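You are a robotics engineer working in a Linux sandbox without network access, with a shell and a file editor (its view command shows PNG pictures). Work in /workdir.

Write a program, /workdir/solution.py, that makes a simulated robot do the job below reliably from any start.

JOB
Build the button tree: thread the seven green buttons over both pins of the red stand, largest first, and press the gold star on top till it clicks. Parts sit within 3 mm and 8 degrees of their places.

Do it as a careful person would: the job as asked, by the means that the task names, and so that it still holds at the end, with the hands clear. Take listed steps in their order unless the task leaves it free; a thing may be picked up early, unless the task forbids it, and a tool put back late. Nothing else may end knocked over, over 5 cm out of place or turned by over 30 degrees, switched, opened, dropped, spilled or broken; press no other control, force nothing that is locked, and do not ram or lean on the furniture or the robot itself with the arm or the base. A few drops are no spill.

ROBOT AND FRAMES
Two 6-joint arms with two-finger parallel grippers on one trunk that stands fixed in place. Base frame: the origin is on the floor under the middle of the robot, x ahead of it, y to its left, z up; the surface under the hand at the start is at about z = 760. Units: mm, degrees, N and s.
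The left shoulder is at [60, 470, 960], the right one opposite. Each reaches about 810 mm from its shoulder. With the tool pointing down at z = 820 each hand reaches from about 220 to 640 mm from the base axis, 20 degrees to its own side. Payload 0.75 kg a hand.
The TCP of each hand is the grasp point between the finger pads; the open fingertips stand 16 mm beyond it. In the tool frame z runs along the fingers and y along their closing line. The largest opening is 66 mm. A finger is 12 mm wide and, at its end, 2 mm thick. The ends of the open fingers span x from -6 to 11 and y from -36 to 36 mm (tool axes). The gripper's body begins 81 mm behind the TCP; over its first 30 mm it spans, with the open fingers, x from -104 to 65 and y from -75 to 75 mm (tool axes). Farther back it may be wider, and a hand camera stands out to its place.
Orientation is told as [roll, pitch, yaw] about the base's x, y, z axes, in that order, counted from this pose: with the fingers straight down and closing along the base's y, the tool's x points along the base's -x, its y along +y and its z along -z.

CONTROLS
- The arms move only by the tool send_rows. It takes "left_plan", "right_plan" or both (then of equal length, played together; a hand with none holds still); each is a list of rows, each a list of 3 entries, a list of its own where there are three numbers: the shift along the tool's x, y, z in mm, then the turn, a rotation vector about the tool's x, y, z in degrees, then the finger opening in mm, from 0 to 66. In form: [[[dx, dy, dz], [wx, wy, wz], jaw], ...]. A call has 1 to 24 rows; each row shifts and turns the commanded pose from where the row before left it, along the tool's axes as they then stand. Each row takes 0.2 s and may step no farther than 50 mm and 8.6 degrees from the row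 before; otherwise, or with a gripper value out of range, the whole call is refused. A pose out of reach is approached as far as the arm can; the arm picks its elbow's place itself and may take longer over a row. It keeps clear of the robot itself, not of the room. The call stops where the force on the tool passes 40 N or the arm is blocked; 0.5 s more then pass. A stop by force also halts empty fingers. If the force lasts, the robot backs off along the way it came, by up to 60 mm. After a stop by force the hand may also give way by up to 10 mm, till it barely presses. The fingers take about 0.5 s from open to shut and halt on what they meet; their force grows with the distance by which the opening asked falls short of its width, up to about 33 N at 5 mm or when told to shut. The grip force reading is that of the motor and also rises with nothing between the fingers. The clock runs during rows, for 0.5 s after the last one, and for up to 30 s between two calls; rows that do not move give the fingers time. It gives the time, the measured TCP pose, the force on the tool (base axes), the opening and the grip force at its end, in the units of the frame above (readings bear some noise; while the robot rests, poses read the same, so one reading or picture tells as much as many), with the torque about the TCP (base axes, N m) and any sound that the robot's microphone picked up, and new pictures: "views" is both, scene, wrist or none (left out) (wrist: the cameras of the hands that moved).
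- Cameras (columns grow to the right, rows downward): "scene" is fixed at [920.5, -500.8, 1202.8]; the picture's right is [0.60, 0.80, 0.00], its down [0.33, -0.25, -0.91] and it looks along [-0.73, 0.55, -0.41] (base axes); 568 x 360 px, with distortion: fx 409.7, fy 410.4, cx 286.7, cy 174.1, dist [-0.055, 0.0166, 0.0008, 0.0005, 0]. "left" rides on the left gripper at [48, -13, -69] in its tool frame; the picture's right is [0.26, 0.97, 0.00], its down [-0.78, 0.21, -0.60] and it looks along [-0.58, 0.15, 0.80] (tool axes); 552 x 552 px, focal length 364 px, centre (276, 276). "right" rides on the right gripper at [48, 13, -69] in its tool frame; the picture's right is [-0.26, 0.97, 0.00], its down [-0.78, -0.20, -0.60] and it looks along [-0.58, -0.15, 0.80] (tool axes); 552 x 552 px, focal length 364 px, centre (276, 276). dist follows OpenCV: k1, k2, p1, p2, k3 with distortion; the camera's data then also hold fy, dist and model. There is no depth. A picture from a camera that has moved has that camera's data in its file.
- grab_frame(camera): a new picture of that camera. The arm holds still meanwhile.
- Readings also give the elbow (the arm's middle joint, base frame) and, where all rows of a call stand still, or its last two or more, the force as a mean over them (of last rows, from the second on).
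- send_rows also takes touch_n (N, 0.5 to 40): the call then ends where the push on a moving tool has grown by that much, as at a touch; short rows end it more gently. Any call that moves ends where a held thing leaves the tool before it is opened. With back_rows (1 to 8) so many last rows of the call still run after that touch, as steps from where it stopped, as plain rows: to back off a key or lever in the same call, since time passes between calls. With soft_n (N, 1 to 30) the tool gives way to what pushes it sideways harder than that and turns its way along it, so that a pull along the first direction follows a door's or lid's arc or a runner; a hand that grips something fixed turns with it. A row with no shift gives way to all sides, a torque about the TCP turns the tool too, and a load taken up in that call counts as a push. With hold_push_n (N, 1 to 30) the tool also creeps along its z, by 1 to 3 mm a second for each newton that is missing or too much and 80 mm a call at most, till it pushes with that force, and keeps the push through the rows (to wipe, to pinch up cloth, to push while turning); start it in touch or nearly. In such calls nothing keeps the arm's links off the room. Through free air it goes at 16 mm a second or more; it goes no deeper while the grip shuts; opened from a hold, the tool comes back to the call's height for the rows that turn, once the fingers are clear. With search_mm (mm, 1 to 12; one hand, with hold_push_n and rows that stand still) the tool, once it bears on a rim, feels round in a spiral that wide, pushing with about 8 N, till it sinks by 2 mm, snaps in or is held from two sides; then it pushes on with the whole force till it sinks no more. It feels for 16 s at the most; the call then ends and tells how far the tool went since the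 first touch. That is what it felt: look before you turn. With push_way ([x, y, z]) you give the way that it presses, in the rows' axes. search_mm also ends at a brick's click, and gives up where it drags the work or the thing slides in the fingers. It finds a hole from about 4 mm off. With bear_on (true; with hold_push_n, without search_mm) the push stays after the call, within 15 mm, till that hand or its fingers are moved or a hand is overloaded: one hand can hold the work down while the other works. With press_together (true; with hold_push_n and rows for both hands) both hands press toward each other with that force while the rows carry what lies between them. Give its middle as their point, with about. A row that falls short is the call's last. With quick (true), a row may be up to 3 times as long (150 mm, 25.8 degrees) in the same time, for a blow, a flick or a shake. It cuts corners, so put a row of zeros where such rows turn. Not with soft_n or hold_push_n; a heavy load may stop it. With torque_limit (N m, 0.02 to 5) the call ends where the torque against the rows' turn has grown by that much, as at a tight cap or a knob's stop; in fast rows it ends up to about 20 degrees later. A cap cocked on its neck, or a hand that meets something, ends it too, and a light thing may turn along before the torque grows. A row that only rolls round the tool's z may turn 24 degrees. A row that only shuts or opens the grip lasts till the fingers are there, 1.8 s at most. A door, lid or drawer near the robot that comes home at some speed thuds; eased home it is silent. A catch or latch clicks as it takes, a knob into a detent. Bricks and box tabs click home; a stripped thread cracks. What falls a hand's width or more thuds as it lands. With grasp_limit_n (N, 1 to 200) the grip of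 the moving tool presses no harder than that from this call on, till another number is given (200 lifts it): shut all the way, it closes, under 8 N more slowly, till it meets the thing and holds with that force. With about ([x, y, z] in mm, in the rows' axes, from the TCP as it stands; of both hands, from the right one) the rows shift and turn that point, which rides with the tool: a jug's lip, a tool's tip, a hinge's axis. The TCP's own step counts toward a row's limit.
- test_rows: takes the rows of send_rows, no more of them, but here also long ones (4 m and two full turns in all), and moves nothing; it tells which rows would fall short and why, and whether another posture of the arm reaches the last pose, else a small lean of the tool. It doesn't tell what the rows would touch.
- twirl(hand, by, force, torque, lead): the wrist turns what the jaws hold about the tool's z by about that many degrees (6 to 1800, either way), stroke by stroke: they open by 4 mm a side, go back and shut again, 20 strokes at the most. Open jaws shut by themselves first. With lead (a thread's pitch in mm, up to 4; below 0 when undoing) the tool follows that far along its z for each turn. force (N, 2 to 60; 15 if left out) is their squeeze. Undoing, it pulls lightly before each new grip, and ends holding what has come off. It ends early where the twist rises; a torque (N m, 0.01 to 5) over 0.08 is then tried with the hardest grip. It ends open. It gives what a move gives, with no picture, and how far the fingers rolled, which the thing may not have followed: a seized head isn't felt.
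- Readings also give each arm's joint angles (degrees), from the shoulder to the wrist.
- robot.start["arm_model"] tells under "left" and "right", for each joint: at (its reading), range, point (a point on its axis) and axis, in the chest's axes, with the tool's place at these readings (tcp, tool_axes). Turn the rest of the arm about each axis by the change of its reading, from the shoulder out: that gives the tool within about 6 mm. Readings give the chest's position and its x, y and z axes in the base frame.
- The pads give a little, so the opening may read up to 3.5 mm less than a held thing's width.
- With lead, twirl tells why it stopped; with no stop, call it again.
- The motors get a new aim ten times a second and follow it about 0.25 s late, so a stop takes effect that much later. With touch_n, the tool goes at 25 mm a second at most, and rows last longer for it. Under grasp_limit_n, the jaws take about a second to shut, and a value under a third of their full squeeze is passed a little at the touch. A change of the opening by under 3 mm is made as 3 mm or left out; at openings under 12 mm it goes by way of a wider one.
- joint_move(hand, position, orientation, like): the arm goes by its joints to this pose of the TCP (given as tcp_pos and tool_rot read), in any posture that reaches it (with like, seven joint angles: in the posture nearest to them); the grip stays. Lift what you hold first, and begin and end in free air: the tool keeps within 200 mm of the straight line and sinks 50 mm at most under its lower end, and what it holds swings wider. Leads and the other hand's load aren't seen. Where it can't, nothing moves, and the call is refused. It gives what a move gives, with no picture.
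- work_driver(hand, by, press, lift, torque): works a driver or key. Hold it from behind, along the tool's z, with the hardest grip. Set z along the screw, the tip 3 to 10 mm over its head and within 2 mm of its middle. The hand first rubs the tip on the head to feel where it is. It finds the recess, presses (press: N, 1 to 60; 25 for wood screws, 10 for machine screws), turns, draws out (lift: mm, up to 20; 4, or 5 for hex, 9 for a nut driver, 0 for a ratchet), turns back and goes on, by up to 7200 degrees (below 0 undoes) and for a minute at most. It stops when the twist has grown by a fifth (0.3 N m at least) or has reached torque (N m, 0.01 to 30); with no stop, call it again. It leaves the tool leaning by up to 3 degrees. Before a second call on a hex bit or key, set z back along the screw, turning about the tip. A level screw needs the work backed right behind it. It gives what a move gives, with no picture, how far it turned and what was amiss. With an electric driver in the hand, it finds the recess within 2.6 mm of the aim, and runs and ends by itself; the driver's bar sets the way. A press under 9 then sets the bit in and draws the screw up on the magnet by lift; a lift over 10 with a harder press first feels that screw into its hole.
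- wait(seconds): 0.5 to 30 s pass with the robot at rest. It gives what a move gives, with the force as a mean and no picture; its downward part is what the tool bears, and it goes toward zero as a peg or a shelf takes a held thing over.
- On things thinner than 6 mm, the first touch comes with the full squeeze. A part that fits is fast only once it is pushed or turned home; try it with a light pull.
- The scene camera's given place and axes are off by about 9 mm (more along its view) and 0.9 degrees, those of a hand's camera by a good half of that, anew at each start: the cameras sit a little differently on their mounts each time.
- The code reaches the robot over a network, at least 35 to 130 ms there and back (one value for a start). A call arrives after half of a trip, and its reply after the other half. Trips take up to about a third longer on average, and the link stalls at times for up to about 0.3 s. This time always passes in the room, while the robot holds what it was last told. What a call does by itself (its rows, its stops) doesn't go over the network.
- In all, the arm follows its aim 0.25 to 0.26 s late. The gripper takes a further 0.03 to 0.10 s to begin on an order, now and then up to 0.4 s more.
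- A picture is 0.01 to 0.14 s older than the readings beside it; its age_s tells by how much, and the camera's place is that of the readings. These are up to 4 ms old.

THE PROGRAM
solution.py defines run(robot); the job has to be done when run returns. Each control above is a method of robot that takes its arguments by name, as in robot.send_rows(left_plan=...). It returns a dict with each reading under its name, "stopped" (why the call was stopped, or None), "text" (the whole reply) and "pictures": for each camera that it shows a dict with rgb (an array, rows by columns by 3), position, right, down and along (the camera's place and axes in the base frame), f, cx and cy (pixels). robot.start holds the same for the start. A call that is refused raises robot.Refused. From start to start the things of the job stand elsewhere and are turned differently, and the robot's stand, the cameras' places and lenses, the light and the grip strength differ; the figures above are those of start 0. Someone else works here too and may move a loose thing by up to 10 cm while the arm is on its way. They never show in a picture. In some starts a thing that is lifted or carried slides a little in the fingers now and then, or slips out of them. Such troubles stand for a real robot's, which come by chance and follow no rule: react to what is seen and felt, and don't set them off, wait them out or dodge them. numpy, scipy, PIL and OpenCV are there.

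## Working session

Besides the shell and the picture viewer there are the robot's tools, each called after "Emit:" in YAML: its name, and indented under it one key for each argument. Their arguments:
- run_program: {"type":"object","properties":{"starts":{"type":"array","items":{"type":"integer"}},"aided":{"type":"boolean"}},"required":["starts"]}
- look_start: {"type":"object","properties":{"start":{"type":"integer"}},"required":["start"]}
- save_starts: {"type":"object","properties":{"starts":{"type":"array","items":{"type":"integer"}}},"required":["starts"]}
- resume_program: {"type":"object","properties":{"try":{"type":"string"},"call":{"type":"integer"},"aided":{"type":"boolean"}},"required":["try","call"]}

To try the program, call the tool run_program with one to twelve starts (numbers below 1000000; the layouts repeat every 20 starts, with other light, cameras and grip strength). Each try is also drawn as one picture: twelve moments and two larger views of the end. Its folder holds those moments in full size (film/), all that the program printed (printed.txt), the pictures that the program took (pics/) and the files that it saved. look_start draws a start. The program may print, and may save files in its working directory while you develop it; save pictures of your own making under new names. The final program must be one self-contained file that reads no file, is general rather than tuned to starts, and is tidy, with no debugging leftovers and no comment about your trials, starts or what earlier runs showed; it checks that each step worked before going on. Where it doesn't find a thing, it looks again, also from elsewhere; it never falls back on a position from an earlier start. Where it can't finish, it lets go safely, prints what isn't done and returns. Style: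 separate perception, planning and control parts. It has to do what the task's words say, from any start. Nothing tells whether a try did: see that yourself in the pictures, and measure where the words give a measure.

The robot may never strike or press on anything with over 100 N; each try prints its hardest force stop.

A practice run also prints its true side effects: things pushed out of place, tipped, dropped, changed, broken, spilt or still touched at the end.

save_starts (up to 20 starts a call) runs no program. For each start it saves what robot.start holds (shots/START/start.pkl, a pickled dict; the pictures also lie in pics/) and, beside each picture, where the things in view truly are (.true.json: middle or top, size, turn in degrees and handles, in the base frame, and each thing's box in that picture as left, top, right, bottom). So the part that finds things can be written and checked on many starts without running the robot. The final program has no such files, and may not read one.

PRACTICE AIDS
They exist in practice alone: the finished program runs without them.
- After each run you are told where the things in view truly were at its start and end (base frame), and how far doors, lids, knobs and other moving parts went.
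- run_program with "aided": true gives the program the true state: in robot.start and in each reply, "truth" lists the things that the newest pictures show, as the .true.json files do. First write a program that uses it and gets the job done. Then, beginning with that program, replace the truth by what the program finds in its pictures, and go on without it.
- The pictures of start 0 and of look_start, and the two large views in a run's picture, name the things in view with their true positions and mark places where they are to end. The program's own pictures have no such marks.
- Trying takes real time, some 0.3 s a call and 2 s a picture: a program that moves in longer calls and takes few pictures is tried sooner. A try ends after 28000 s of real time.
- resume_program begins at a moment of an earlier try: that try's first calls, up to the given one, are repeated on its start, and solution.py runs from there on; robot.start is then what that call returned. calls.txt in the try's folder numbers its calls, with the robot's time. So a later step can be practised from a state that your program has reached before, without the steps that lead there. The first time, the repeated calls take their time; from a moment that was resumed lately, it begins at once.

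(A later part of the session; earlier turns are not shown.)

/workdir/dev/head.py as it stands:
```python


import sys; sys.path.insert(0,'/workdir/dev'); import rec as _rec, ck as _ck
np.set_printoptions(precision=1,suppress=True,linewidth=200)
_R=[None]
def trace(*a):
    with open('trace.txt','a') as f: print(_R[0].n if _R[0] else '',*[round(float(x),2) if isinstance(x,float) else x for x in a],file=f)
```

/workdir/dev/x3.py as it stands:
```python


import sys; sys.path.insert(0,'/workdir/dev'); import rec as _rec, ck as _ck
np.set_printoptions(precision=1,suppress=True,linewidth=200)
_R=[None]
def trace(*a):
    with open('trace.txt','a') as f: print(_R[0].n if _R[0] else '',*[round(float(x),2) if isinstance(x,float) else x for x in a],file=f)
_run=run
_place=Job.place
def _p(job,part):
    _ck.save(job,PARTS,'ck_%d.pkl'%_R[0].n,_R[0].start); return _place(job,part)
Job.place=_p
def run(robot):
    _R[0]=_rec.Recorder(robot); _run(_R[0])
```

```bash
cd /workdir; ls; wc -l src/*.py dev/x3.py dev/head.py; cat dev/build.sh; cat src/10_base.py src/20_models.py
```

```text
__pycache__
core.py
dev
pics
runs
shots
solution.py
src
start0
tab.py
  110 src/10_base.py
  172 src/20_models.py
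  323 src/30_vision.py
  190 src/35_parts.py
  262 src/40_planning.py
  138 src/50_control.py
  305 src/60_job.py
   14 dev/x3.py
    7 dev/head.py
 1521 total
#!/bin/bash
# build.sh [devfile]: concatenates the sources; with a dev file, appends it (its run() overrides)
cd /workdir; cat src/*.py > core.py
if [ -n "$1" ]; then cat core.py "$1" > solution.py; else cp core.py solution.py; fi
python3 -m py_compile solution.py
"""Builds the button tree: seven buttons over the stand's two pins, then the star.

The motors' readings are steady but offset, so the program first calibrates both
arms and hand cameras against the stand and the fingertips. Each part is then
found, grasped, measured again in the hand, lined up over the pins and lowered.

Layout: geometry, models of the parts and the arm, perception, planning, control,
and the job itself. Lengths are in mm, angles in degrees, poses are 4 x 4 matrices.
"""
import copy
import itertools
from collections import namedtuple

import cv2
import numpy as np
from scipy.optimize import linear_sum_assignment
from scipy.spatial.transform import Rotation

# ------------------------------------------------------------------ geometry

UP = np.array([0.0, 0.0, 1.0])
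TOOL_DOWN = np.diag([-1.0, 1.0, -1.0])


def rotation(vector):
    return cv2.Rodrigues(np.radians(np.asarray(vector, float)))[0]


def rotation_vector(matrix):
    return np.degrees(cv2.Rodrigues(np.ascontiguousarray(matrix))[0].ravel())


def frame(position=(0, 0, 0), axes=np.eye(3)):
    pose = np.eye(4)
    pose[:3, :3], pose[:3, 3] = axes, position
    return pose


def inverse(pose):
    return frame(-pose[:3, :3].T @ pose[:3, 3], pose[:3, :3].T)


def transform(pose, points):
    return np.asarray(points, float) @ pose[:3, :3].T + pose[:3, 3]


def shifted(pose, shift):
    return frame(pose[:3, 3] + shift, pose[:3, :3])


def nudged(pose, step):
    """The pose shifted by step[:3] and turned in place by step[3:], in its parent's axes."""
    return frame(pose[:3, 3] + step[:3], rotation(step[3:6]) @ pose[:3, :3])


def difference(goal, pose):
    """The step that nudges pose onto goal."""
    return np.r_[goal[:3, 3] - pose[:3, 3], rotation_vector(goal[:3, :3] @ pose[:3, :3].T)]


def spun(pose, angle):
    """The pose turned about its own z axis."""
    return pose @ frame(axes=rotation(angle * UP))


def tool_axes(heading, lean):
    """A tool whose fingers point down, leaning out toward the heading; the camera is behind."""
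    return rotation(heading * UP) @ rotation([0, -lean, 0]) @ TOOL_DOWN


def heading_of(vector):
    return np.degrees(np.arctan2(vector[1], vector[0]))


def slope_of(pose):
    """The angle between the pose's z axis and the vertical."""
    return np.degrees(np.arccos(np.clip(pose[2, 2], -1, 1)))


def unit(vector):
    return vector / np.linalg.norm(vector, axis=-1, keepdims=True)


def rotated(vectors, axis, angles):
    """Many vectors turned about one axis, each by its own angle."""
    angles = np.radians(angles)[..., None]
    along = (vectors @ axis)[..., None] * axis
    return along + np.cos(angles) * (vectors - along) + np.sin(angles) * np.cross(axis, vectors)


def turn_between(axis, first, second):
    """The angles about an axis that take the first vectors toward the second."""
    return np.degrees(np.arctan2(np.cross(first, second) @ axis,
                                 np.sum(first * second, -1) - (first @ axis) * (second @ axis)))


def robust_fit(residuals, start, spread, rounds=4, scale=0.5):
    """Gauss-Newton with Cauchy weights; spread is each unknown's prior width about zero."""
    values, spread = np.array(start, float), np.asarray(spread, float)
    for _ in range(rounds):
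        errors = residuals(values)
        slopes = np.array([residuals(values + 1e-3 * axis) - errors
                           for axis in np.eye(len(values))]).T / 1e-3
        width = max(scale, 2 * np.median(np.abs(errors))) if len(errors) else scale
        weights = 1 / (width ** 2 + errors ** 2)
        normal = slopes.T @ (slopes * weights[:, None]) + np.diag(spread ** -2)
        values -= np.linalg.solve(normal, slopes.T @ (weights * errors) + values / spread ** 2)
    return values


# -------------------------------------------------------------------- models

SIDES = {'left': 1, 'right': -1}
TABLE_Z, BOARD_Z = 760.0, 769.0
DECK_X, DECK_Z = 185.0, 840.0                     # the front edge and the top of the robot's own deck
SEARCH_AREA = ((200.0, -620.0), (680.0, 620.0))   # the low and high corner of where parts are looked for
BOARD_AREA = ((-145.0, 65.0), (-310.0, 310.0))    # x and y ranges in the stand's frame

# The stand's frame is at its foot, with the pins side by side and the longer one toward +y.
POT_RADIUS, DISC_HEIGHT, DISC_RADIUS = 34.0, 43.5, 29.3
TRUNK_HEIGHT, SHORT_PIN, LONG_PIN = 66.0, 142.0, 145.0
PIN_OFFSET, PIN_RADIUS = 5.5, 1.35

# A button's frame is at its middle, with z through its face and the holes along y.
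BUTTON_DIAMETERS = (58, 52, 46, 40, 35, 30, 25)
BUTTON_THICKNESS, BUTTON_FILLET = 10.0, 0.8
HOLE_RADIUS, HOLE_DEPTH = 2.2, 0.7    # of the dark spot that a hole shows as

# The star's frame is under its hub, with z toward its top and the holes along y.
HUB_DIAMETER = 24
HUB_PROFILE = ((11.3, 0.0), (11.8, 0.5), (11.8, 10.7), (8.8, 13.7))    # radius, z
STAR_MIDDLE, STAR_OUTER, STAR_INNER, STAR_THICKNESS = 29.0, 20.3, 10.2, 11.1
STAR_SHOULDERS = 37.0                 # the level upper edges of its side points
HUB_HOLE_RADIUS, HUB_HOLE_DEPTH = 1.9, 0.5

FULL_GAP = 66.0
FINGER_TIP_Z, FINGER_TIP_X = 16.0, (-2.5, 7.8)
FINGER_SECTIONS = [(FINGER_TIP_Z, *FINGER_TIP_X, 1.5), (-58.0, -14.7, 23.7, 31.0)]    # z, x from, x to, thickness


def ring(radius, z, y=0.0, count=48):
    angles = np.linspace(0, 2 * np.pi, count, endpoint=False)
    return np.c_[radius * np.cos(angles), y + radius * np.sin(angles), np.full(count, z)]


def button_solids(diameter):
    """Shapes are lists of convex solids, each given by its vertices."""
    radius, half = diameter / 2 - 0.1 - BUTTON_FILLET, BUTTON_THICKNESS / 2 - BUTTON_FILLET
    return [np.vstack([ring(radius + BUTTON_FILLET * np.cos(a), side * (half + BUTTON_FILLET * np.sin(a)))
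                       for side in (-1, 1) for a in np.linspace(0, np.pi / 2, 4)])]


def star_solids():
    angles = np.radians(np.arange(10) * 36)
    radii = np.tile([STAR_OUTER, STAR_INNER], 5)
    corners = np.c_[np.zeros(10), radii * np.sin(angles), STAR_MIDDLE + radii * np.cos(angles)]
    half = np.array([STAR_THICKNESS / 2, 0, 0])
    arms = [np.vstack([corners[[k - 1, k, k + 1]], [0, 0, STAR_MIDDLE]]) for k in range(0, 10, 2)]
    return ([np.vstack([piece - half, piece + half]) for piece in (*arms, corners[4:7])]
            + [np.vstack([ring(radius, z) for radius, z in HUB_PROFILE])])


def disc_solids():
    return [ring(DISC_RADIUS, DISC_HEIGHT)]


def tree_solids(stacked):
    """The stand and what is on it, generously."""
    top = TRUNK_HEIGHT + BUTTON_THICKNESS * stacked
    return [np.vstack([ring(POT_RADIUS, 0), ring(POT_RADIUS, DISC_HEIGHT + 2)]), *pin_solids(),
            *(np.vstack([ring(diameter / 2 + 1, TRUNK_HEIGHT + k * BUTTON_THICKNESS),
                         ring(diameter / 2 + 1, TRUNK_HEIGHT + (k + 1) * BUTTON_THICKNESS)])
              for k, diameter in enumerate(BUTTON_DIAMETERS[:stacked])),
            np.vstack([ring(11, DISC_HEIGHT), ring(11, min(top, LONG_PIN))])]


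def pin_solids(bottom=TRUNK_HEIGHT):
    return [np.vstack([ring(PIN_RADIUS, bottom, y, 16), ring(PIN_RADIUS, top - 2, y, 16), ring(0.8, top, y, 16)])
            for y, top in ((-PIN_OFFSET, SHORT_PIN), (PIN_OFFSET, LONG_PIN))]


def finger_solids(gap):
    return [np.array([[x, side * (gap / 2 + y), z] for z, near, far, thickness in FINGER_SECTIONS
                      for x in (near, far) for y in (0.45, thickness)]) for side in (-1, 1)]


class Part:
    """A button or the star: its shape, its width where it is gripped, and how it lies on a flat surface."""

    def __init__(self, diameter=None):
        if diameter:
            self.kind, self.name, self.width = 'button', f'the {diameter} mm button', diameter
            self.solids, self.underside, self.reach = button_solids(diameter), -BUTTON_THICKNESS / 2, diameter / 2
            self.balls = np.c_[np.vstack([ring(diameter / 2 - 5, 0, count=12), [0, 0, 0]]), np.full(13, 6)]
            self.middle, self.lying = np.zeros(3), frame(-self.underside * UP)
            self.rests = [np.eye(3)] + [rotation(yaw * UP) @ rotation([tilt, 0, 0])
                                        for tilt in (17, 33) for yaw in range(0, 360, 45)]
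        else:
            self.kind, self.name, self.width = 'star', 'the star', HUB_DIAMETER
            self.solids, self.underside, self.reach = star_solids(), 0.0, 30.0
            self.balls = np.array([[0, 0, 7, 13], [0, 0, 28, 12], [0, 0, 42, 8], [0, 13, 33, 8], [0, -13, 33, 8]])
            self.middle, self.lying = np.array([0, 0, 21.0]), frame([21, 0, 13], rotation([0, -99, 0]))
            self.rests = [rotation(yaw * UP) @ rotation([0, -tilt, 0])
                          for tilt in (87, 106) for yaw in range(0, 360, 12)]


BUTTONS = [Part(diameter) for diameter in BUTTON_DIAMETERS]
STAR = Part()
PARTS = BUTTONS + [STAR]


class Chain:
    """One arm's kinematics, from the robot's own description of its joints."""

    def __init__(self, start, side):
        model = start['arm_model'][side]
        self.used = [k for k, (low, high) in enumerate(model['range']) if high > low]
        chest = frame(start['chest position'], rotation(rotation_vector(np.transpose(start['chest axes']))))
        self.home = np.array(model['at'])[self.used]
        self.limits = np.array(model['range'])[self.used]
        self.points = transform(chest, model['point'])[self.used]
        self.axes = unit(np.array(model['axis'])[self.used]) @ chest[:3, :3].T
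        self.tool = chest @ frame(model['tcp'], rotation(rotation_vector(np.transpose(model['tool_axes']))))
        self.shoulder = self.points[1]
        self.hand_length = np.linalg.norm(self.tool[:3, 3] - self.points[4])
        self.span = sum(np.linalg.norm(self.points[a] - self.points[b]) for a, b in ((1, 2), (2, 4)))

    def solve_forward(self, angles):
        """The tool's pose, and the joints' points and axes."""
        turn, shift, points, axes = np.eye(3), np.zeros(3), [], []
        for point, axis, angle in zip(self.points, self.axes, angles - self.home):
            points.append(turn @ point + shift)
            axes.append(turn @ axis)
            turn = turn @ rotation(axis * angle)
            shift = points[-1] - turn @ point
        return frame(shift, turn) @ self.tool, np.array(points), np.array(axes)

    def pose(self, angles):
        return self.solve_forward(angles)[0]

    def jacobian(self, angles):
        """The tool's pose, and its change in mm and degrees for a degree of each joint."""
        pose, points, axes = self.solve_forward(angles)
        return pose, np.vstack([np.radians(np.cross(axes, pose[:3, 3] - points)).T, axes.T])

    def wrist(self, poses):
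        return poses[..., :3, 3] - self.hand_length * poses[..., :3, 2]

    def slack(self, poses):
        """How much farther the arm could stretch."""
        return self.span - np.linalg.norm(self.wrist(poses) - self.shoulder, axis=-1)

    def angles(self, poses):
        """The joint angles for one pose or many, elbow up and wrist bent as at the start."""
        waist, shoulder, elbow, forearm, bend, roll = self.axes
        upper, fore = self.points[2] - self.shoulder, self.points[4] - self.points[2]
        reach = self.wrist(poses) - self.shoulder
        turns = [turn_between(waist, upper + fore, reach)]
        reach = rotated(reach, waist, -turns[0])
        cosine = (np.sum(reach ** 2, -1) - upper @ upper - fore @ fore) / 2 / np.sqrt((upper @ upper) * (fore @ fore))
        folding = self._opening(elbow, upper, fore, cosine)
        turns += [turn_between(shoulder, upper + rotated(fore, elbow, folding), reach), folding]
        pointing, across = (poses[..., :3, :3] @ (self.tool[:3, :3].T @ axis) for axis in (roll, bend))
        for axis, turn in zip(self.axes, turns):
            pointing, across = rotated(pointing, axis, -turn), rotated(across, axis, -turn)
        bending = self._opening(bend, forearm, roll, pointing @ forearm)
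        turns += [turn_between(forearm, rotated(roll, bend, bending), pointing), bending]
        turns.append(turn_between(roll, bend, rotated(rotated(across, forearm, -turns[3]), bend, -bending)))
        return (self.home + np.stack(turns, -1) + 180) % 360 - 180

    @staticmethod
    def _opening(axis, first, second, cosine):
        """The turn of the second vector that gives its angle with the first this cosine."""
        now = turn_between(axis, first, second)
        return np.sign(now) * np.degrees(np.arccos(np.clip(cosine, -1, 1))) - now

    def ease(self, poses):
        """How far poses are from full stretch, joint stops and a straight wrist; below 0 is too near."""
        angles = self.angles(poses)
        from_stops = np.minimum(angles - self.limits[:, 0], self.limits[:, 1] - angles).min(-1)
        return np.min([self.slack(poses) - 8, 2 * (from_stops - 4.5), np.abs(angles[..., 4]) - 18], axis=0)
```

```bash
cd /workdir; cat src/30_vision.py
```

```text
# ---------------------------------------------------------------- perception

def greenness(rgb):
    red, green, blue = np.moveaxis(rgb, -1, 0)
    return np.clip(((green - np.maximum(red, blue)) / (red + green + blue + 30) - 0.02) / 0.06, 0, 1)


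def goldness(rgb):
    red, green, blue = np.moveaxis(rgb, -1, 0)
    warm = np.clip((red - green) / 8 + 1, 0, 1)
    return warm * np.clip(((np.minimum(red, green) - blue) / (red + green + blue + 30) - 0.11) / 0.13, 0, 1)


def redness(rgb):
    red, green, blue = np.moveaxis(rgb, -1, 0)
    return np.clip(((red - 2 * green + blue) / (red + green + blue + 30) - 0.03) / 0.10, 0, 1)


def whiteness(rgb):
    return np.clip((rgb.min(-1) / (rgb.max(-1) + 10) - 0.55) / 0.15, 0, 1)


def dimness(rgb):
    return -np.log(rgb.max(-1) + 8)


def or_shade(colour):
    """Adds a second cue to a colour, for things in the hand's shadow."""
    return lambda rgb: np.stack([colour(rgb), 0.6 * dimness(rgb)], -1)


def darkness(rgb):
    return np.clip((5.0 - np.log(rgb.max(-1) + 1)) / 0.9, 0, 1)


class View:
    """A hand camera's picture, with the motor angles and the opening that it was taken at."""

    def __init__(self, rig, side, motors, gap, picture):
        self.rig, self.side, self.motors, self.gap = rig, side, motors, gap
        self.rgb = cv2.GaussianBlur(picture['rgb'].astype(np.float32), (0, 0), 0.6)
        self.focal = picture['f']
        self.centre = np.array([picture['cx'], picture['cy']]) - 0.5

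    def changed(self, **changes):
        other = copy.copy(self)
        vars(other).update(changes)
        return other

    def riding(self):
        """The same picture with the tool's frame taken for the world's, for things in the hand."""
        return self.changed(motors=None)

    @property
    def tool(self):
        return np.eye(4) if self.motors is None else self.rig.tool(self.side, self.motors)

    @property
    def camera(self):
        return self.tool @ self.rig.mounts[self.side]

    def pixels(self, points):
        """Where points given in the camera's frame appear."""
        return self.focal * points[..., :2] / np.maximum(points[..., 2:], 1.0) + self.centre

    def project(self, pose, points):
        return self.pixels(transform(inverse(self.camera) @ pose, points))

    def colours(self, pixels):
        pixels = pixels.astype(np.float32)
        return cv2.remap(self.rgb, pixels[..., 0], pixels[..., 1], cv2.INTER_LINEAR)

    def on_level(self, pixel, z):
        """The point at height z that a pixel looks at, or None for a pixel near the horizon."""
        camera = self.camera
        ray = camera[:3, :3] @ np.r_[(pixel - self.centre) / self.focal, 1]
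        return camera[:3, 3] + ray * (z - camera[2, 3]) / ray[2] if ray[2] < -0.25 else None

    def mask(self, bodies, margin=0):
        """The pixels covered by bodies, a list of (pose, solids)."""
        image = np.zeros(self.rgb.shape[:2], np.uint8)
        for pose, solids in bodies:
            to_camera = inverse(self.camera) @ pose
            for solid in solids:
                points = transform(to_camera, solid)
                if points[:, 2].min() > 2:
                    hull = cv2.convexHull(np.clip(self.pixels(points), -9000, 9000).astype(np.float32))
                    cv2.fillConvexPoly(image, np.round(hull * 16).astype(np.int32), 1, shift=4)
        if margin:
            image = cv2.dilate(image, cv2.getStructuringElement(cv2.MORPH_ELLIPSE, (2 * margin + 1,) * 2))
        return image

    def hidden(self, bodies=(), margin=4):
        """The pixels at the picture's border or behind the fingers or the given bodies."""
        image = self.mask([(self.tool, finger_solids(self.gap)), *bodies], margin)
        image[:4] = image[-4:] = image[:, :4] = image[:, -4:] = 1
        return image


def covered(mask, pixels):
    columns, rows = np.clip(np.round(pixels), 0, np.array(mask.shape[::-1]) - 1).astype(int).T
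    return mask[rows, columns] > 0


class Edges(namedtuple('Edges', 'view points normals offsets expected')):
    """Model points on an outline, each with the line in the picture that it was found on."""

    def errors(self, to_camera):
        return np.sum(self.view.pixels(transform(to_camera, self.points)) * self.normals, 1) - self.offsets

    def support(self, pose, within=1.0):
        """The share of the expected outline that was found where the pose puts it."""
        errors = self.errors(inverse(self.view.camera) @ pose)
        return np.sum(np.abs(errors) < within) / max(self.expected, 1)

    def drift(self, pose):
        """How many pixels a round outline was found from where the pose puts it, whatever its size."""
        if len(self.points) < max(5, 0.7 * self.expected):
            return np.inf
        errors = self.errors(inverse(self.view.camera) @ pose)
        return np.linalg.norm(np.linalg.lstsq(np.c_[self.normals, np.ones(len(errors))], errors, rcond=None)[0][:2])


def outline(view, pose, solids, spacing=3.0):
    """Points along the solids' common outline: in their frame, in the picture, and the normals."""
    to_camera = inverse(view.camera) @ pose
    found = []
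    for solid in solids:
        seen = transform(to_camera, solid)
        pixels = view.pixels(seen)
        hull = cv2.convexHull(pixels.astype(np.float32), clockwise=False, returnPoints=False).ravel()
        ahead = np.roll(hull, -1)
        sides = pixels[ahead] - pixels[hull]
        lengths = np.linalg.norm(sides, axis=1) + 1e-9
        ends = np.cumsum(lengths)
        marks = np.arange(spacing / 2, min(ends[-1], 4000), spacing)
        k = np.searchsorted(ends, marks)
        share = 1 - (ends[k] - marks) / lengths[k]
        share = (share * seen[hull[k], 2] / (share * seen[hull[k], 2] + (1 - share) * seen[ahead[k], 2]))[:, None]
        found.append((solid[hull[k]] * (1 - share) + solid[ahead[k]] * share,
                      np.c_[sides[k, 1], -sides[k, 0]] / lengths[k, None]))
    points, normals = (np.vstack(column) for column in zip(*found))
    pixels = view.pixels(transform(to_camera, points))
    if len(solids) > 1:
        outer = ~covered(view.mask([(pose, solids)]), pixels + 2.5 * normals)
        return points[outer], pixels[outer], normals[outer]
    return points, pixels, normals


# wanted picks points of the outline; bloom is by how many pixels all of it may show too far in or out.
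Feature = namedtuple('Feature', 'solids colour wanted bloom', defaults=[None, 0.01])


def find_edges(view, pose, feature, reach, hidden):
    """Searches across a feature's expected outline for where its colour ends."""
    points, pixels, normals = outline(view, pose, feature.solids)
    visible = ~covered(hidden, pixels)
    if feature.wanted:
        visible &= feature.wanted(points)
    points, pixels, normals = points[visible], pixels[visible], normals[visible]
    if not len(points):
        return Edges(view, points, normals, np.zeros(0), 0)
    steps = np.arange(-reach - 6, reach + 6.01, 0.5)
    profiles = view.colours(pixels[:, None] + steps[:, None] * normals[:, None])
    sums = np.cumsum(np.atleast_3d(feature.colour(profiles)), axis=1)
    places = np.arange(12, len(steps) - 12)
    drop = (sums[:, places - 1] - sums[:, places - 6] - sums[:, places + 5] + sums[:, places]).max(-1) / 5
    best = np.argmax(drop * (1 - 0.3 * (steps[places] / reach) ** 2), axis=1)
    rows, coarse = np.arange(len(points))[:, None], places[best]
    strong = drop[rows[:, 0], best] > 0.25
    place = coarse
    for _ in range(2):
        window = profiles[rows, place[:, None] + np.arange(-6, 7)]
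        window = window - 0.5 * window.mean(-1, keepdims=True)
        inside, outside = window[:, :3].mean(1), window[:, -3:].mean(1)
        contrast = inside - outside
        share = np.einsum('nkc,nc->nk', window[:, 2:-2] - outside[:, None], contrast)
        share = np.clip(share / (np.sum(contrast ** 2, 1, keepdims=True) + 1e-6), 0, 1)
        exact = place - 4.5 + share.sum(1)
        place = np.clip(np.round(exact).astype(int), coarse - 4, coarse + 4)
    along = steps[0] + 0.5 * exact
    good = strong & (np.linalg.norm(contrast, axis=1) > 12) & ~covered(hidden, pixels + along[:, None] * normals)
    offsets = np.sum(pixels * normals, 1) + along
    return Edges(view, points[good], normals[good], offsets[good], len(points))


def fit_body(views, pose, features, spread, reaches, masks=None):
    """Moves a body onto its features' outlines in the views; gives its pose and the edges found."""
    masks = masks or [view.hidden() for view in views]
    from_world = [inverse(view.camera) for view in views for _ in features]
    spread = np.r_[spread, [feature.bloom for feature in features]]
    step = np.zeros(len(spread))
    for reach in reaches:
        found = [find_edges(view, nudged(pose, step), feature, reach, mask)
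                 for view, mask in zip(views, masks) for feature in features]

        def errors(values):
            moved = nudged(pose, values)
            return np.concatenate([edges.errors(back @ moved) + bloom
                                   for edges, back, bloom in zip(found, from_world, itertools.cycle(values[6:]))])

        step = robust_fit(errors, step, spread, rounds=3)
    return nudged(pose, step), [edges._replace(offsets=edges.offsets - bloom)
                                for edges, bloom in zip(found, itertools.cycle(step[6:]))]


DISC = Feature(disc_solids(), lambda rgb: 1 - redness(rgb))
PINS = Feature(pin_solids(), goldness, lambda points: points[:, 2] > TRUNK_HEIGHT + 4)


def spot_stand(view):
    """The stand's pose by its white disc in a red rim, or None."""
    pitch = 2.0
    grid = np.stack(np.meshgrid(np.arange(200, 750, pitch), np.arange(-450, 450, pitch), indexing='ij'), -1)
    plane = view.colours(view.project(np.eye(4), np.dstack([grid, np.full(grid.shape[:2], BOARD_Z + DISC_HEIGHT)])))
    radii = pitch * np.hypot(*np.mgrid[-18:19, -18:19])
    rim, inner = np.abs(radii - DISC_RADIUS - 2) < 2.5, np.abs(radii - 0.7 * DISC_RADIUS) < 5
    score = (cv2.filter2D(redness(plane), -1, rim / rim.sum())
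             * cv2.filter2D(whiteness(plane) * plane.any(-1), -1, inner / inner.sum()))
    best = np.unravel_index(np.argmax(score), score.shape)
    if score[best] < 0.12:
        return None
    pose, (edges,) = fit_body([view], frame([*grid[best], BOARD_Z]), [DISC], [10, 10, 10, 3, 3, 0.01], (6, 4, 3))
    return (pose, edges) if edges.support(pose) > 0.6 and len(edges.points) > 30 else None


class Rig:
    """What is learnt about this robot: motor offsets, camera mounts, and where the stand is."""

    ARM_SPREAD = [1.5, 1.0, 1.0, 2.5, 2.0, 2.5, 4, 4, 4, 0.5, 0.5, 0.5]
    STAND_SPREAD = [30, 30, 0.7, 5]

    def __init__(self, start):
        self.chains = {side: Chain(start, side) for side in SIDES}
        self.given_mounts = {}
        for side in SIDES:
            picture = start['pictures'][side]
            axes = rotation(rotation_vector(np.c_[picture['right'], picture['down'], picture['along']]))
            self.given_mounts[side] = inverse(self.chains[side].tool) @ frame(picture['position'], axes)
        self.offsets = {side: np.zeros(6) for side in SIDES}
        self.mounts = dict(self.given_mounts)
        self.values = np.zeros(28)
        self.first_guess = self.stand = None
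        self.stand_edges, self.finger_edges = [], []

    def tool(self, side, motors):
        return self.chains[side].pose(motors + self.offsets[side])

    def _adopt(self, values):
        self.values = values
        if self.first_guess is not None:
            self.stand = nudged(self.first_guess, np.r_[values[:3], 0, 0, values[3]])
        for side, part in zip(SIDES, values[4:].reshape(2, 12)):
            self.offsets[side] = part[:6]
            self.mounts[side] = nudged(self.given_mounts[side], part[6:])

    def _errors(self, values):
        self._adopt(values)
        return np.concatenate(
            [edges.errors(inverse(edges.view.camera) @ self.stand) for edges in self.stand_edges]
            + [edges.errors(inverse(self.mounts[edges.view.side])) for edges in self.finger_edges])

    def _solve(self, rounds=4):
        self._adopt(robust_fit(self._errors, self.values, self.STAND_SPREAD + 2 * self.ARM_SPREAD, rounds))

    def fit_fingers(self, views):
        """Places each camera relative to its open fingertips."""
        for side in SIDES:
            own = [view for view in views if view.side == side]
            self.finger_edges += self._finger_edges(own)
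        self._solve()

    @staticmethod
    def _finger_edges(views):
        """The fingers stay put while the background changes, so the views are merged."""
        merged = views[0].changed(motors=None, rgb=np.float32(np.percentile([view.rgb for view in views], 75, axis=0)))
        tips = Feature(finger_solids(merged.gap), darkness, lambda points: points[:, 2] > -8)
        points, _, normals = outline(merged, merged.tool, tips.solids)
        points, normals = points[tips.wanted(points)], normals[tips.wanted(points)]
        dark = darkness(merged.rgb)

        def contrast(shift):
            pixels = merged.project(merged.tool, points + shift)
            inside, outside = (cv2.remap(dark, *np.float32(pixels + way * normals).T[:, None], cv2.INTER_LINEAR)
                               for way in (-5, 5))
            return np.mean(inside - outside)

        shift = max(itertools.product(np.arange(-12, 12.1, 1.5), np.arange(-12, 12.1, 1.5), (-9, -6, -3, 0, 3, 6, 9)),
                    key=contrast)
        return fit_body([merged], frame(shift), [tips], [5, 5, 5, 0.5, 0.5, 0.5], (8, 4, 3), [merged.mask([])])[1]

    def fit_disc(self, views):
        """A first calibration from the stand's white disc; False if no view shows it."""
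        spotted = [found for found in map(spot_stand, views) if found]
        if not spotted:
            return False
        middle = np.median([pose[:3, 3] for pose, _ in spotted], axis=0)
        spotted = [(pose, edges) for pose, edges in spotted if np.linalg.norm((pose[:3, 3] - middle)[:2]) < 60]
        if self.first_guess is None:
            self.first_guess = frame([*middle[:2], BOARD_Z])
        self.stand_edges = [edges for _, edges in spotted]
        self._solve(rounds=8)
        return bool(spotted)

    def fit_pins(self, views, close_views):
        """The full calibration from disc and pins; gives the share of the pins' outlines matched."""
        axis = np.array([[0, y, z] for y in (-PIN_OFFSET, PIN_OFFSET)
                         for z in np.arange(TRUNK_HEIGHT + 5, SHORT_PIN - 2, 2)])

        def gold_along_pins(angle):
            return sum(goldness(view.colours(view.project(spun(self.stand, angle), axis)[None])).mean()
                       for view in close_views)

        self.first_guess = spun(self.first_guess, max(np.arange(-88, 90, 4), key=gold_along_pins))
        self._adopt(self.values)
        for reach in (7, 4, 2.5):
            discs = [find_edges(view, self.stand, DISC, reach, view.hidden()) for view in views]
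            pins = [find_edges(view, self.stand, PINS, reach, view.hidden()) for view in close_views]
            self.stand_edges = [edges for edges in discs + pins if len(edges.points) > max(12, 0.4 * edges.expected)]
            self._solve()
        return np.median([edges.support(self.stand) for edges in pins])
```

```bash
cd /workdir; cat src/35_parts.py
```

```text
Sighting = namedtuple('Sighting', 'part pose quality')
COLOURS = {'button': greenness, 'star': goldness}


def patches(view, kind, hidden):
    """Yields the places on the work surface where a kind of part's colour shows, each with its pixels."""
    coloured = np.uint8((COLOURS[kind](view.rgb) > 0.6) & (hidden == 0))
    coloured = cv2.morphologyEx(coloured, cv2.MORPH_CLOSE, np.ones((5, 5), np.uint8))
    contours = cv2.findContours(coloured, cv2.RETR_EXTERNAL, cv2.CHAIN_APPROX_SIMPLE)[0]
    cv2.drawContours(coloured, [contour for contour in contours if cv2.contourArea(contour) < 60000], -1, 1, -1)
    depth = cv2.distanceTransform(coloured, cv2.DIST_L2, 5)
    labels = cv2.connectedComponents(cv2.morphologyEx(coloured, cv2.MORPH_OPEN, np.ones((3, 3), np.uint8)))[1]
    rows, columns = np.indices(depth.shape)
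    for _ in range(30):
        _, radius, _, peak = cv2.minMaxLoc(depth)
        if radius < 5:
            return
        place = view.on_level(np.array(peak, float), BOARD_Z + 5)
        scale = 1.0 if place is None else view.focal / transform(inverse(view.camera), place)[2]
        extent = 1.5 * radius + (8 if kind == 'button' else 22) * scale
        patch = (labels == labels[peak[::-1]]) & (np.hypot(columns - peak[0], rows - peak[1]) < extent)
        depth[patch] = depth[peak[::-1]] = 0
        if place is not None and 6 < radius / scale < 38:
            place = view.on_level(np.array([columns[patch].mean(), rows[patch].mean()]), BOARD_Z + 5)
            if place is not None:
                yield place, patch


def guesses(view, part, place, patch, hidden):
    """Resting poses of a part at a patch, with how well each covers it, the best first."""
    found = []
    for axes in part.rests:
        pose = frame(place - axes @ part.middle, axes)
        shape = (view.mask([(pose, part.solids)]) > 0) & (hidden == 0)
        found.append((np.count_nonzero(shape & patch) / max(np.count_nonzero(shape | patch), 1), pose))
    return sorted(found, key=lambda guess: -guess[0])


def silhouette(part):
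    """A button's glossy side mirrors what it lies on, so only the edge of its face is trusted."""
    if part is STAR:
        return Feature(part.solids, or_shade(goldness), bloom=0.5)
    return Feature(part.solids, or_shade(greenness), lambda points: points[:, 2] > 2, bloom=0.7)


def holes(part):
    radius, z = (HUB_HOLE_RADIUS, HUB_HOLE_DEPTH) if part is STAR else (HOLE_RADIUS, BUTTON_THICKNESS / 2 - HOLE_DEPTH)
    return [Feature([ring(radius, z, y)], dimness, bloom=0.7) for y in (-PIN_OFFSET, PIN_OFFSET)]


def shows_holes(view, part, pose):
    return unit(transform(inverse(pose), view.camera[:3, 3]))[2] * (-1 if part is STAR else 1) > 0.2


def marks(views, part, pose):
    """The features that tell a part's pose best in these views."""
    if all(shows_holes(view, part, pose) for view in views):
        return [silhouette(part), *holes(part)]
    return [Feature(part.solids, or_shade(COLOURS[part.kind]), bloom=0.7)]


def match(views, part, pose, features, spread, reaches, masks):
    """Fits a part in the views; its quality is the share of its outline that was found."""
    pose, found = fit_body(views, pose, features, spread, reaches, masks)
    matched = sum(edges.support(pose, 1.2) * edges.expected for edges in found)
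    least = 0.4 * max(len(outline(view, pose, part.solids)[0]) for view in views)
    return Sighting(part, pose, matched / max(sum(edges.expected for edges in found), least, 1))


def refine(views, part, pose, spread, masks, reaches=(12, 6, 3)):
    """The part fitted from a rough pose: by its outline, then by its holes too."""
    pose = match(views, part, pose, [Feature(part.solids, COLOURS[part.kind])], spread, reaches, masks).pose
    features = marks(views, part, pose)
    if part is not STAR and len(features) > 1:
        pose = with_holes(views, pose)
        if pose is None:
            return Sighting(part, None, 0.0)
    return match(views, part, pose, features, spread, (5, 3, 2.5), masks)


def glimpses(view, kind, tree):
    """Yields what looks like a part from afar, with its size as a share of that part's."""
    hidden, eye = view.hidden([tree]), view.camera[:3, 3]
    for place, patch in patches(view, kind, hidden):
        if np.all((place[:2] > SEARCH_AREA[0]) & (place[:2] < SEARCH_AREA[1])):
            cover, pose, part = max(((*guesses(view, part, place, patch, hidden)[0], part) for part in PARTS
                                     if part.kind == kind), key=lambda guess: guess[0])
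            if cover > 0.55:
                seen = match([view], part, pose, [Feature(part.solids, COLOURS[kind])], [30, 30, 30, 8, 8, 12],
                             (6, 4, 2.5), [hidden])
                ray = transform(seen.pose, part.middle) - eye
                size = (BOARD_Z + 5 - eye[2]) / ray[2]
                whole = np.mean(~covered(hidden, outline(view, seen.pose, part.solids)[1]))
                yield seen._replace(pose=shifted(seen.pose, (size - 1) * ray), quality=seen.quality * whole), size


def survey_parts(views, parts, tree):
    """Rough poses of those of the parts that show in views from afar."""
    things = []
    for seen, size in sorted((glimpse for view in views for kind in COLOURS for glimpse in glimpses(view, kind, tree)),
                             key=lambda glimpse: -glimpse[0].quality):
        if seen.quality > 0.4 and all(np.linalg.norm((seen.pose - other.pose)[:2, 3]) > 22 for other, _ in things):
            things.append((seen, size * seen.part.width))
    gains = np.array([[max(0.0, seen.quality - (np.log(width / part.width) / 0.2) ** 2) * (seen.part.kind == part.kind)
                       for seen, width in things] for part in parts]).reshape(len(parts), -1)
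    return {parts[row]: things[column][0].pose for row, column in zip(*linear_sum_assignment(gains, maximize=True))
            if gains[row, column] > 0}


def locate(views, part, near, tree):
    """The pose of a loose part near a place, from close views of it, or None."""
    masks, best = [view.hidden([tree]) for view in views], Sighting(part, None, 0.55 if part is STAR else 0.7)
    for view, hidden in zip(views, masks):
        for place, patch in patches(view, part.kind, hidden):
            for cover, pose in guesses(view, part, place, patch, hidden)[:3]:
                if cover > 0.5 and np.linalg.norm((place - near)[:2]) < 130 and best.quality < 0.9:
                    seen = refine(views, part, pose, [10, 10, 6, 15, 15, 15], masks, (18, 10, 5, 3))
                    if seen.quality > best.quality and abs(transform(seen.pose, part.middle)[2] - BOARD_Z - 5) < 14:
                        best = seen
    return best.pose


def unmoved(view, part, hold):
    """Whether a held part's holes still show just where its hold puts them."""
    view = view.riding()
    found = [find_edges(view, hold, hole, 3, view.hidden()) for hole in holes(part)]
    return shows_holes(view, part, hold) and np.mean([edges.drift(hold) for edges in found]) < 1.6


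def in_hand(view, part, hold):
    """The pose in the tool's frame of the part between the fingers, or None.

    One picture tells depth poorly, so the expected hold is kept to unless the part has slid.
    """
    view = view.riding()
    masks, spin = [view.hidden()], 4.0 if part is STAR else 1.0
    seen = match([view], part, hold, marks([view], part, hold), [0.5, 0.5, 0.5, spin, 1, 2], (8, 5, 3, 2.5), masks)
    change = difference(seen.pose, hold)
    if seen.quality > 0.7 and np.linalg.norm(change[:3]) < 1.8 and abs(change[4]) < 4:
        return seen.pose
    best = max(seen, Sighting(part, None, 0.6), key=lambda seen: seen.quality)
    for (x, z), turn in itertools.product(((0, 0), (6, 0), (-6, 0), (0, 6)), (0, -20, 20)):
        start = nudged(hold, np.array([x, 0, z, 0, turn, 0]))
        seen = refine([view], part, start, [4, 0.3, 4, 4, 15, 4], masks, (16, 8, 4))
        if seen.quality > best.quality - 0.03 and abs(seen.pose[1, 3] - hold[1, 3]) < 1.5:
            best = seen
            if best.quality > 0.8:
                break
    return best.pose


def sight_pins(view, stand, stacked, load):
    """The stand's pose trimmed to its pins as they show past the load, or None if they don't."""
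    bottom = TRUNK_HEIGHT + BUTTON_THICKNESS * stacked
    bare = Feature(pin_solids(bottom), goldness, lambda points: points[:, 2] > bottom + 2, bloom=1.0)
    for reaches, play in (((8, 4, 3), 0.45), ((20, 10, 5, 3), 1.5)):
        pose, (edges,) = fit_body([view], stand, [bare], [play, play, 1, 0.01, 0.01, 0.5], reaches, [view.hidden([load])])
        if edges.expected > 10 and edges.support(pose) > 0.5:
            return pose
    return None


def seated(view, part, seat):
    """How far a part is seen from its seat on the tree, as a shift and a turn, or None if it isn't there."""
    seen = match([view], part, seat, [silhouette(part)], [1, 1, 8, 2, 2, 2], (14, 7, 3), [view.hidden()])
    return difference(seen.pose, seat) if seen.quality > 0.55 else None


def with_holes(views, pose):
    """A button's pose turned so that its holes lie along y, or None if it shows no holes."""
    pitch = 0.25
    grid = pitch * np.stack(np.meshgrid(np.arange(-48, 49), np.arange(-48, 49), indexing='ij'), -1)
    face = np.dstack([grid, np.full(grid.shape[:2], BUTTON_THICKNESS / 2)])
    hole = np.float32(np.linalg.norm(grid[36:-36, 36:-36], axis=-1) < HOLE_RADIUS)
    surround = np.float32(np.abs(np.linalg.norm(grid[32:-32, 32:-32], axis=-1) - HOLE_RADIUS - 1.2) < 0.5)
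    marks = np.zeros(grid.shape[:2], np.float32)
    for view in views:
        colours = view.colours(view.project(pose, face))
        usual = np.median(colours, axis=(0, 1))
        unusual = np.float32(np.minimum(np.linalg.norm(colours - usual, axis=-1) / (np.linalg.norm(usual) + 1), 0.35))
        marks += cv2.filter2D(unusual, -1, hole / hole.sum()) - cv2.filter2D(unusual, -1, surround / surround.sum())
    angles = np.arange(-90, 90, 2.0)
    spokes = PIN_OFFSET / pitch * np.c_[-np.sin(np.radians(angles)), np.cos(np.radians(angles))]
    middles = np.array(list(itertools.product(np.arange(-10, 10.1), repeat=2)))
    first, second = (cv2.remap(marks, *np.float32(48 + middles[:, None] + way * spokes).T[::-1], cv2.INTER_LINEAR) for way in (-1, 1))
    score = (np.minimum(first, second) + first + second) / 3 / len(views)
    angle, middle = np.unravel_index(np.argmax(score), score.shape)
    return spun(pose @ frame([*pitch * middles[middle], 0]), angles[angle]) if score.max() > 0.03 else None
```

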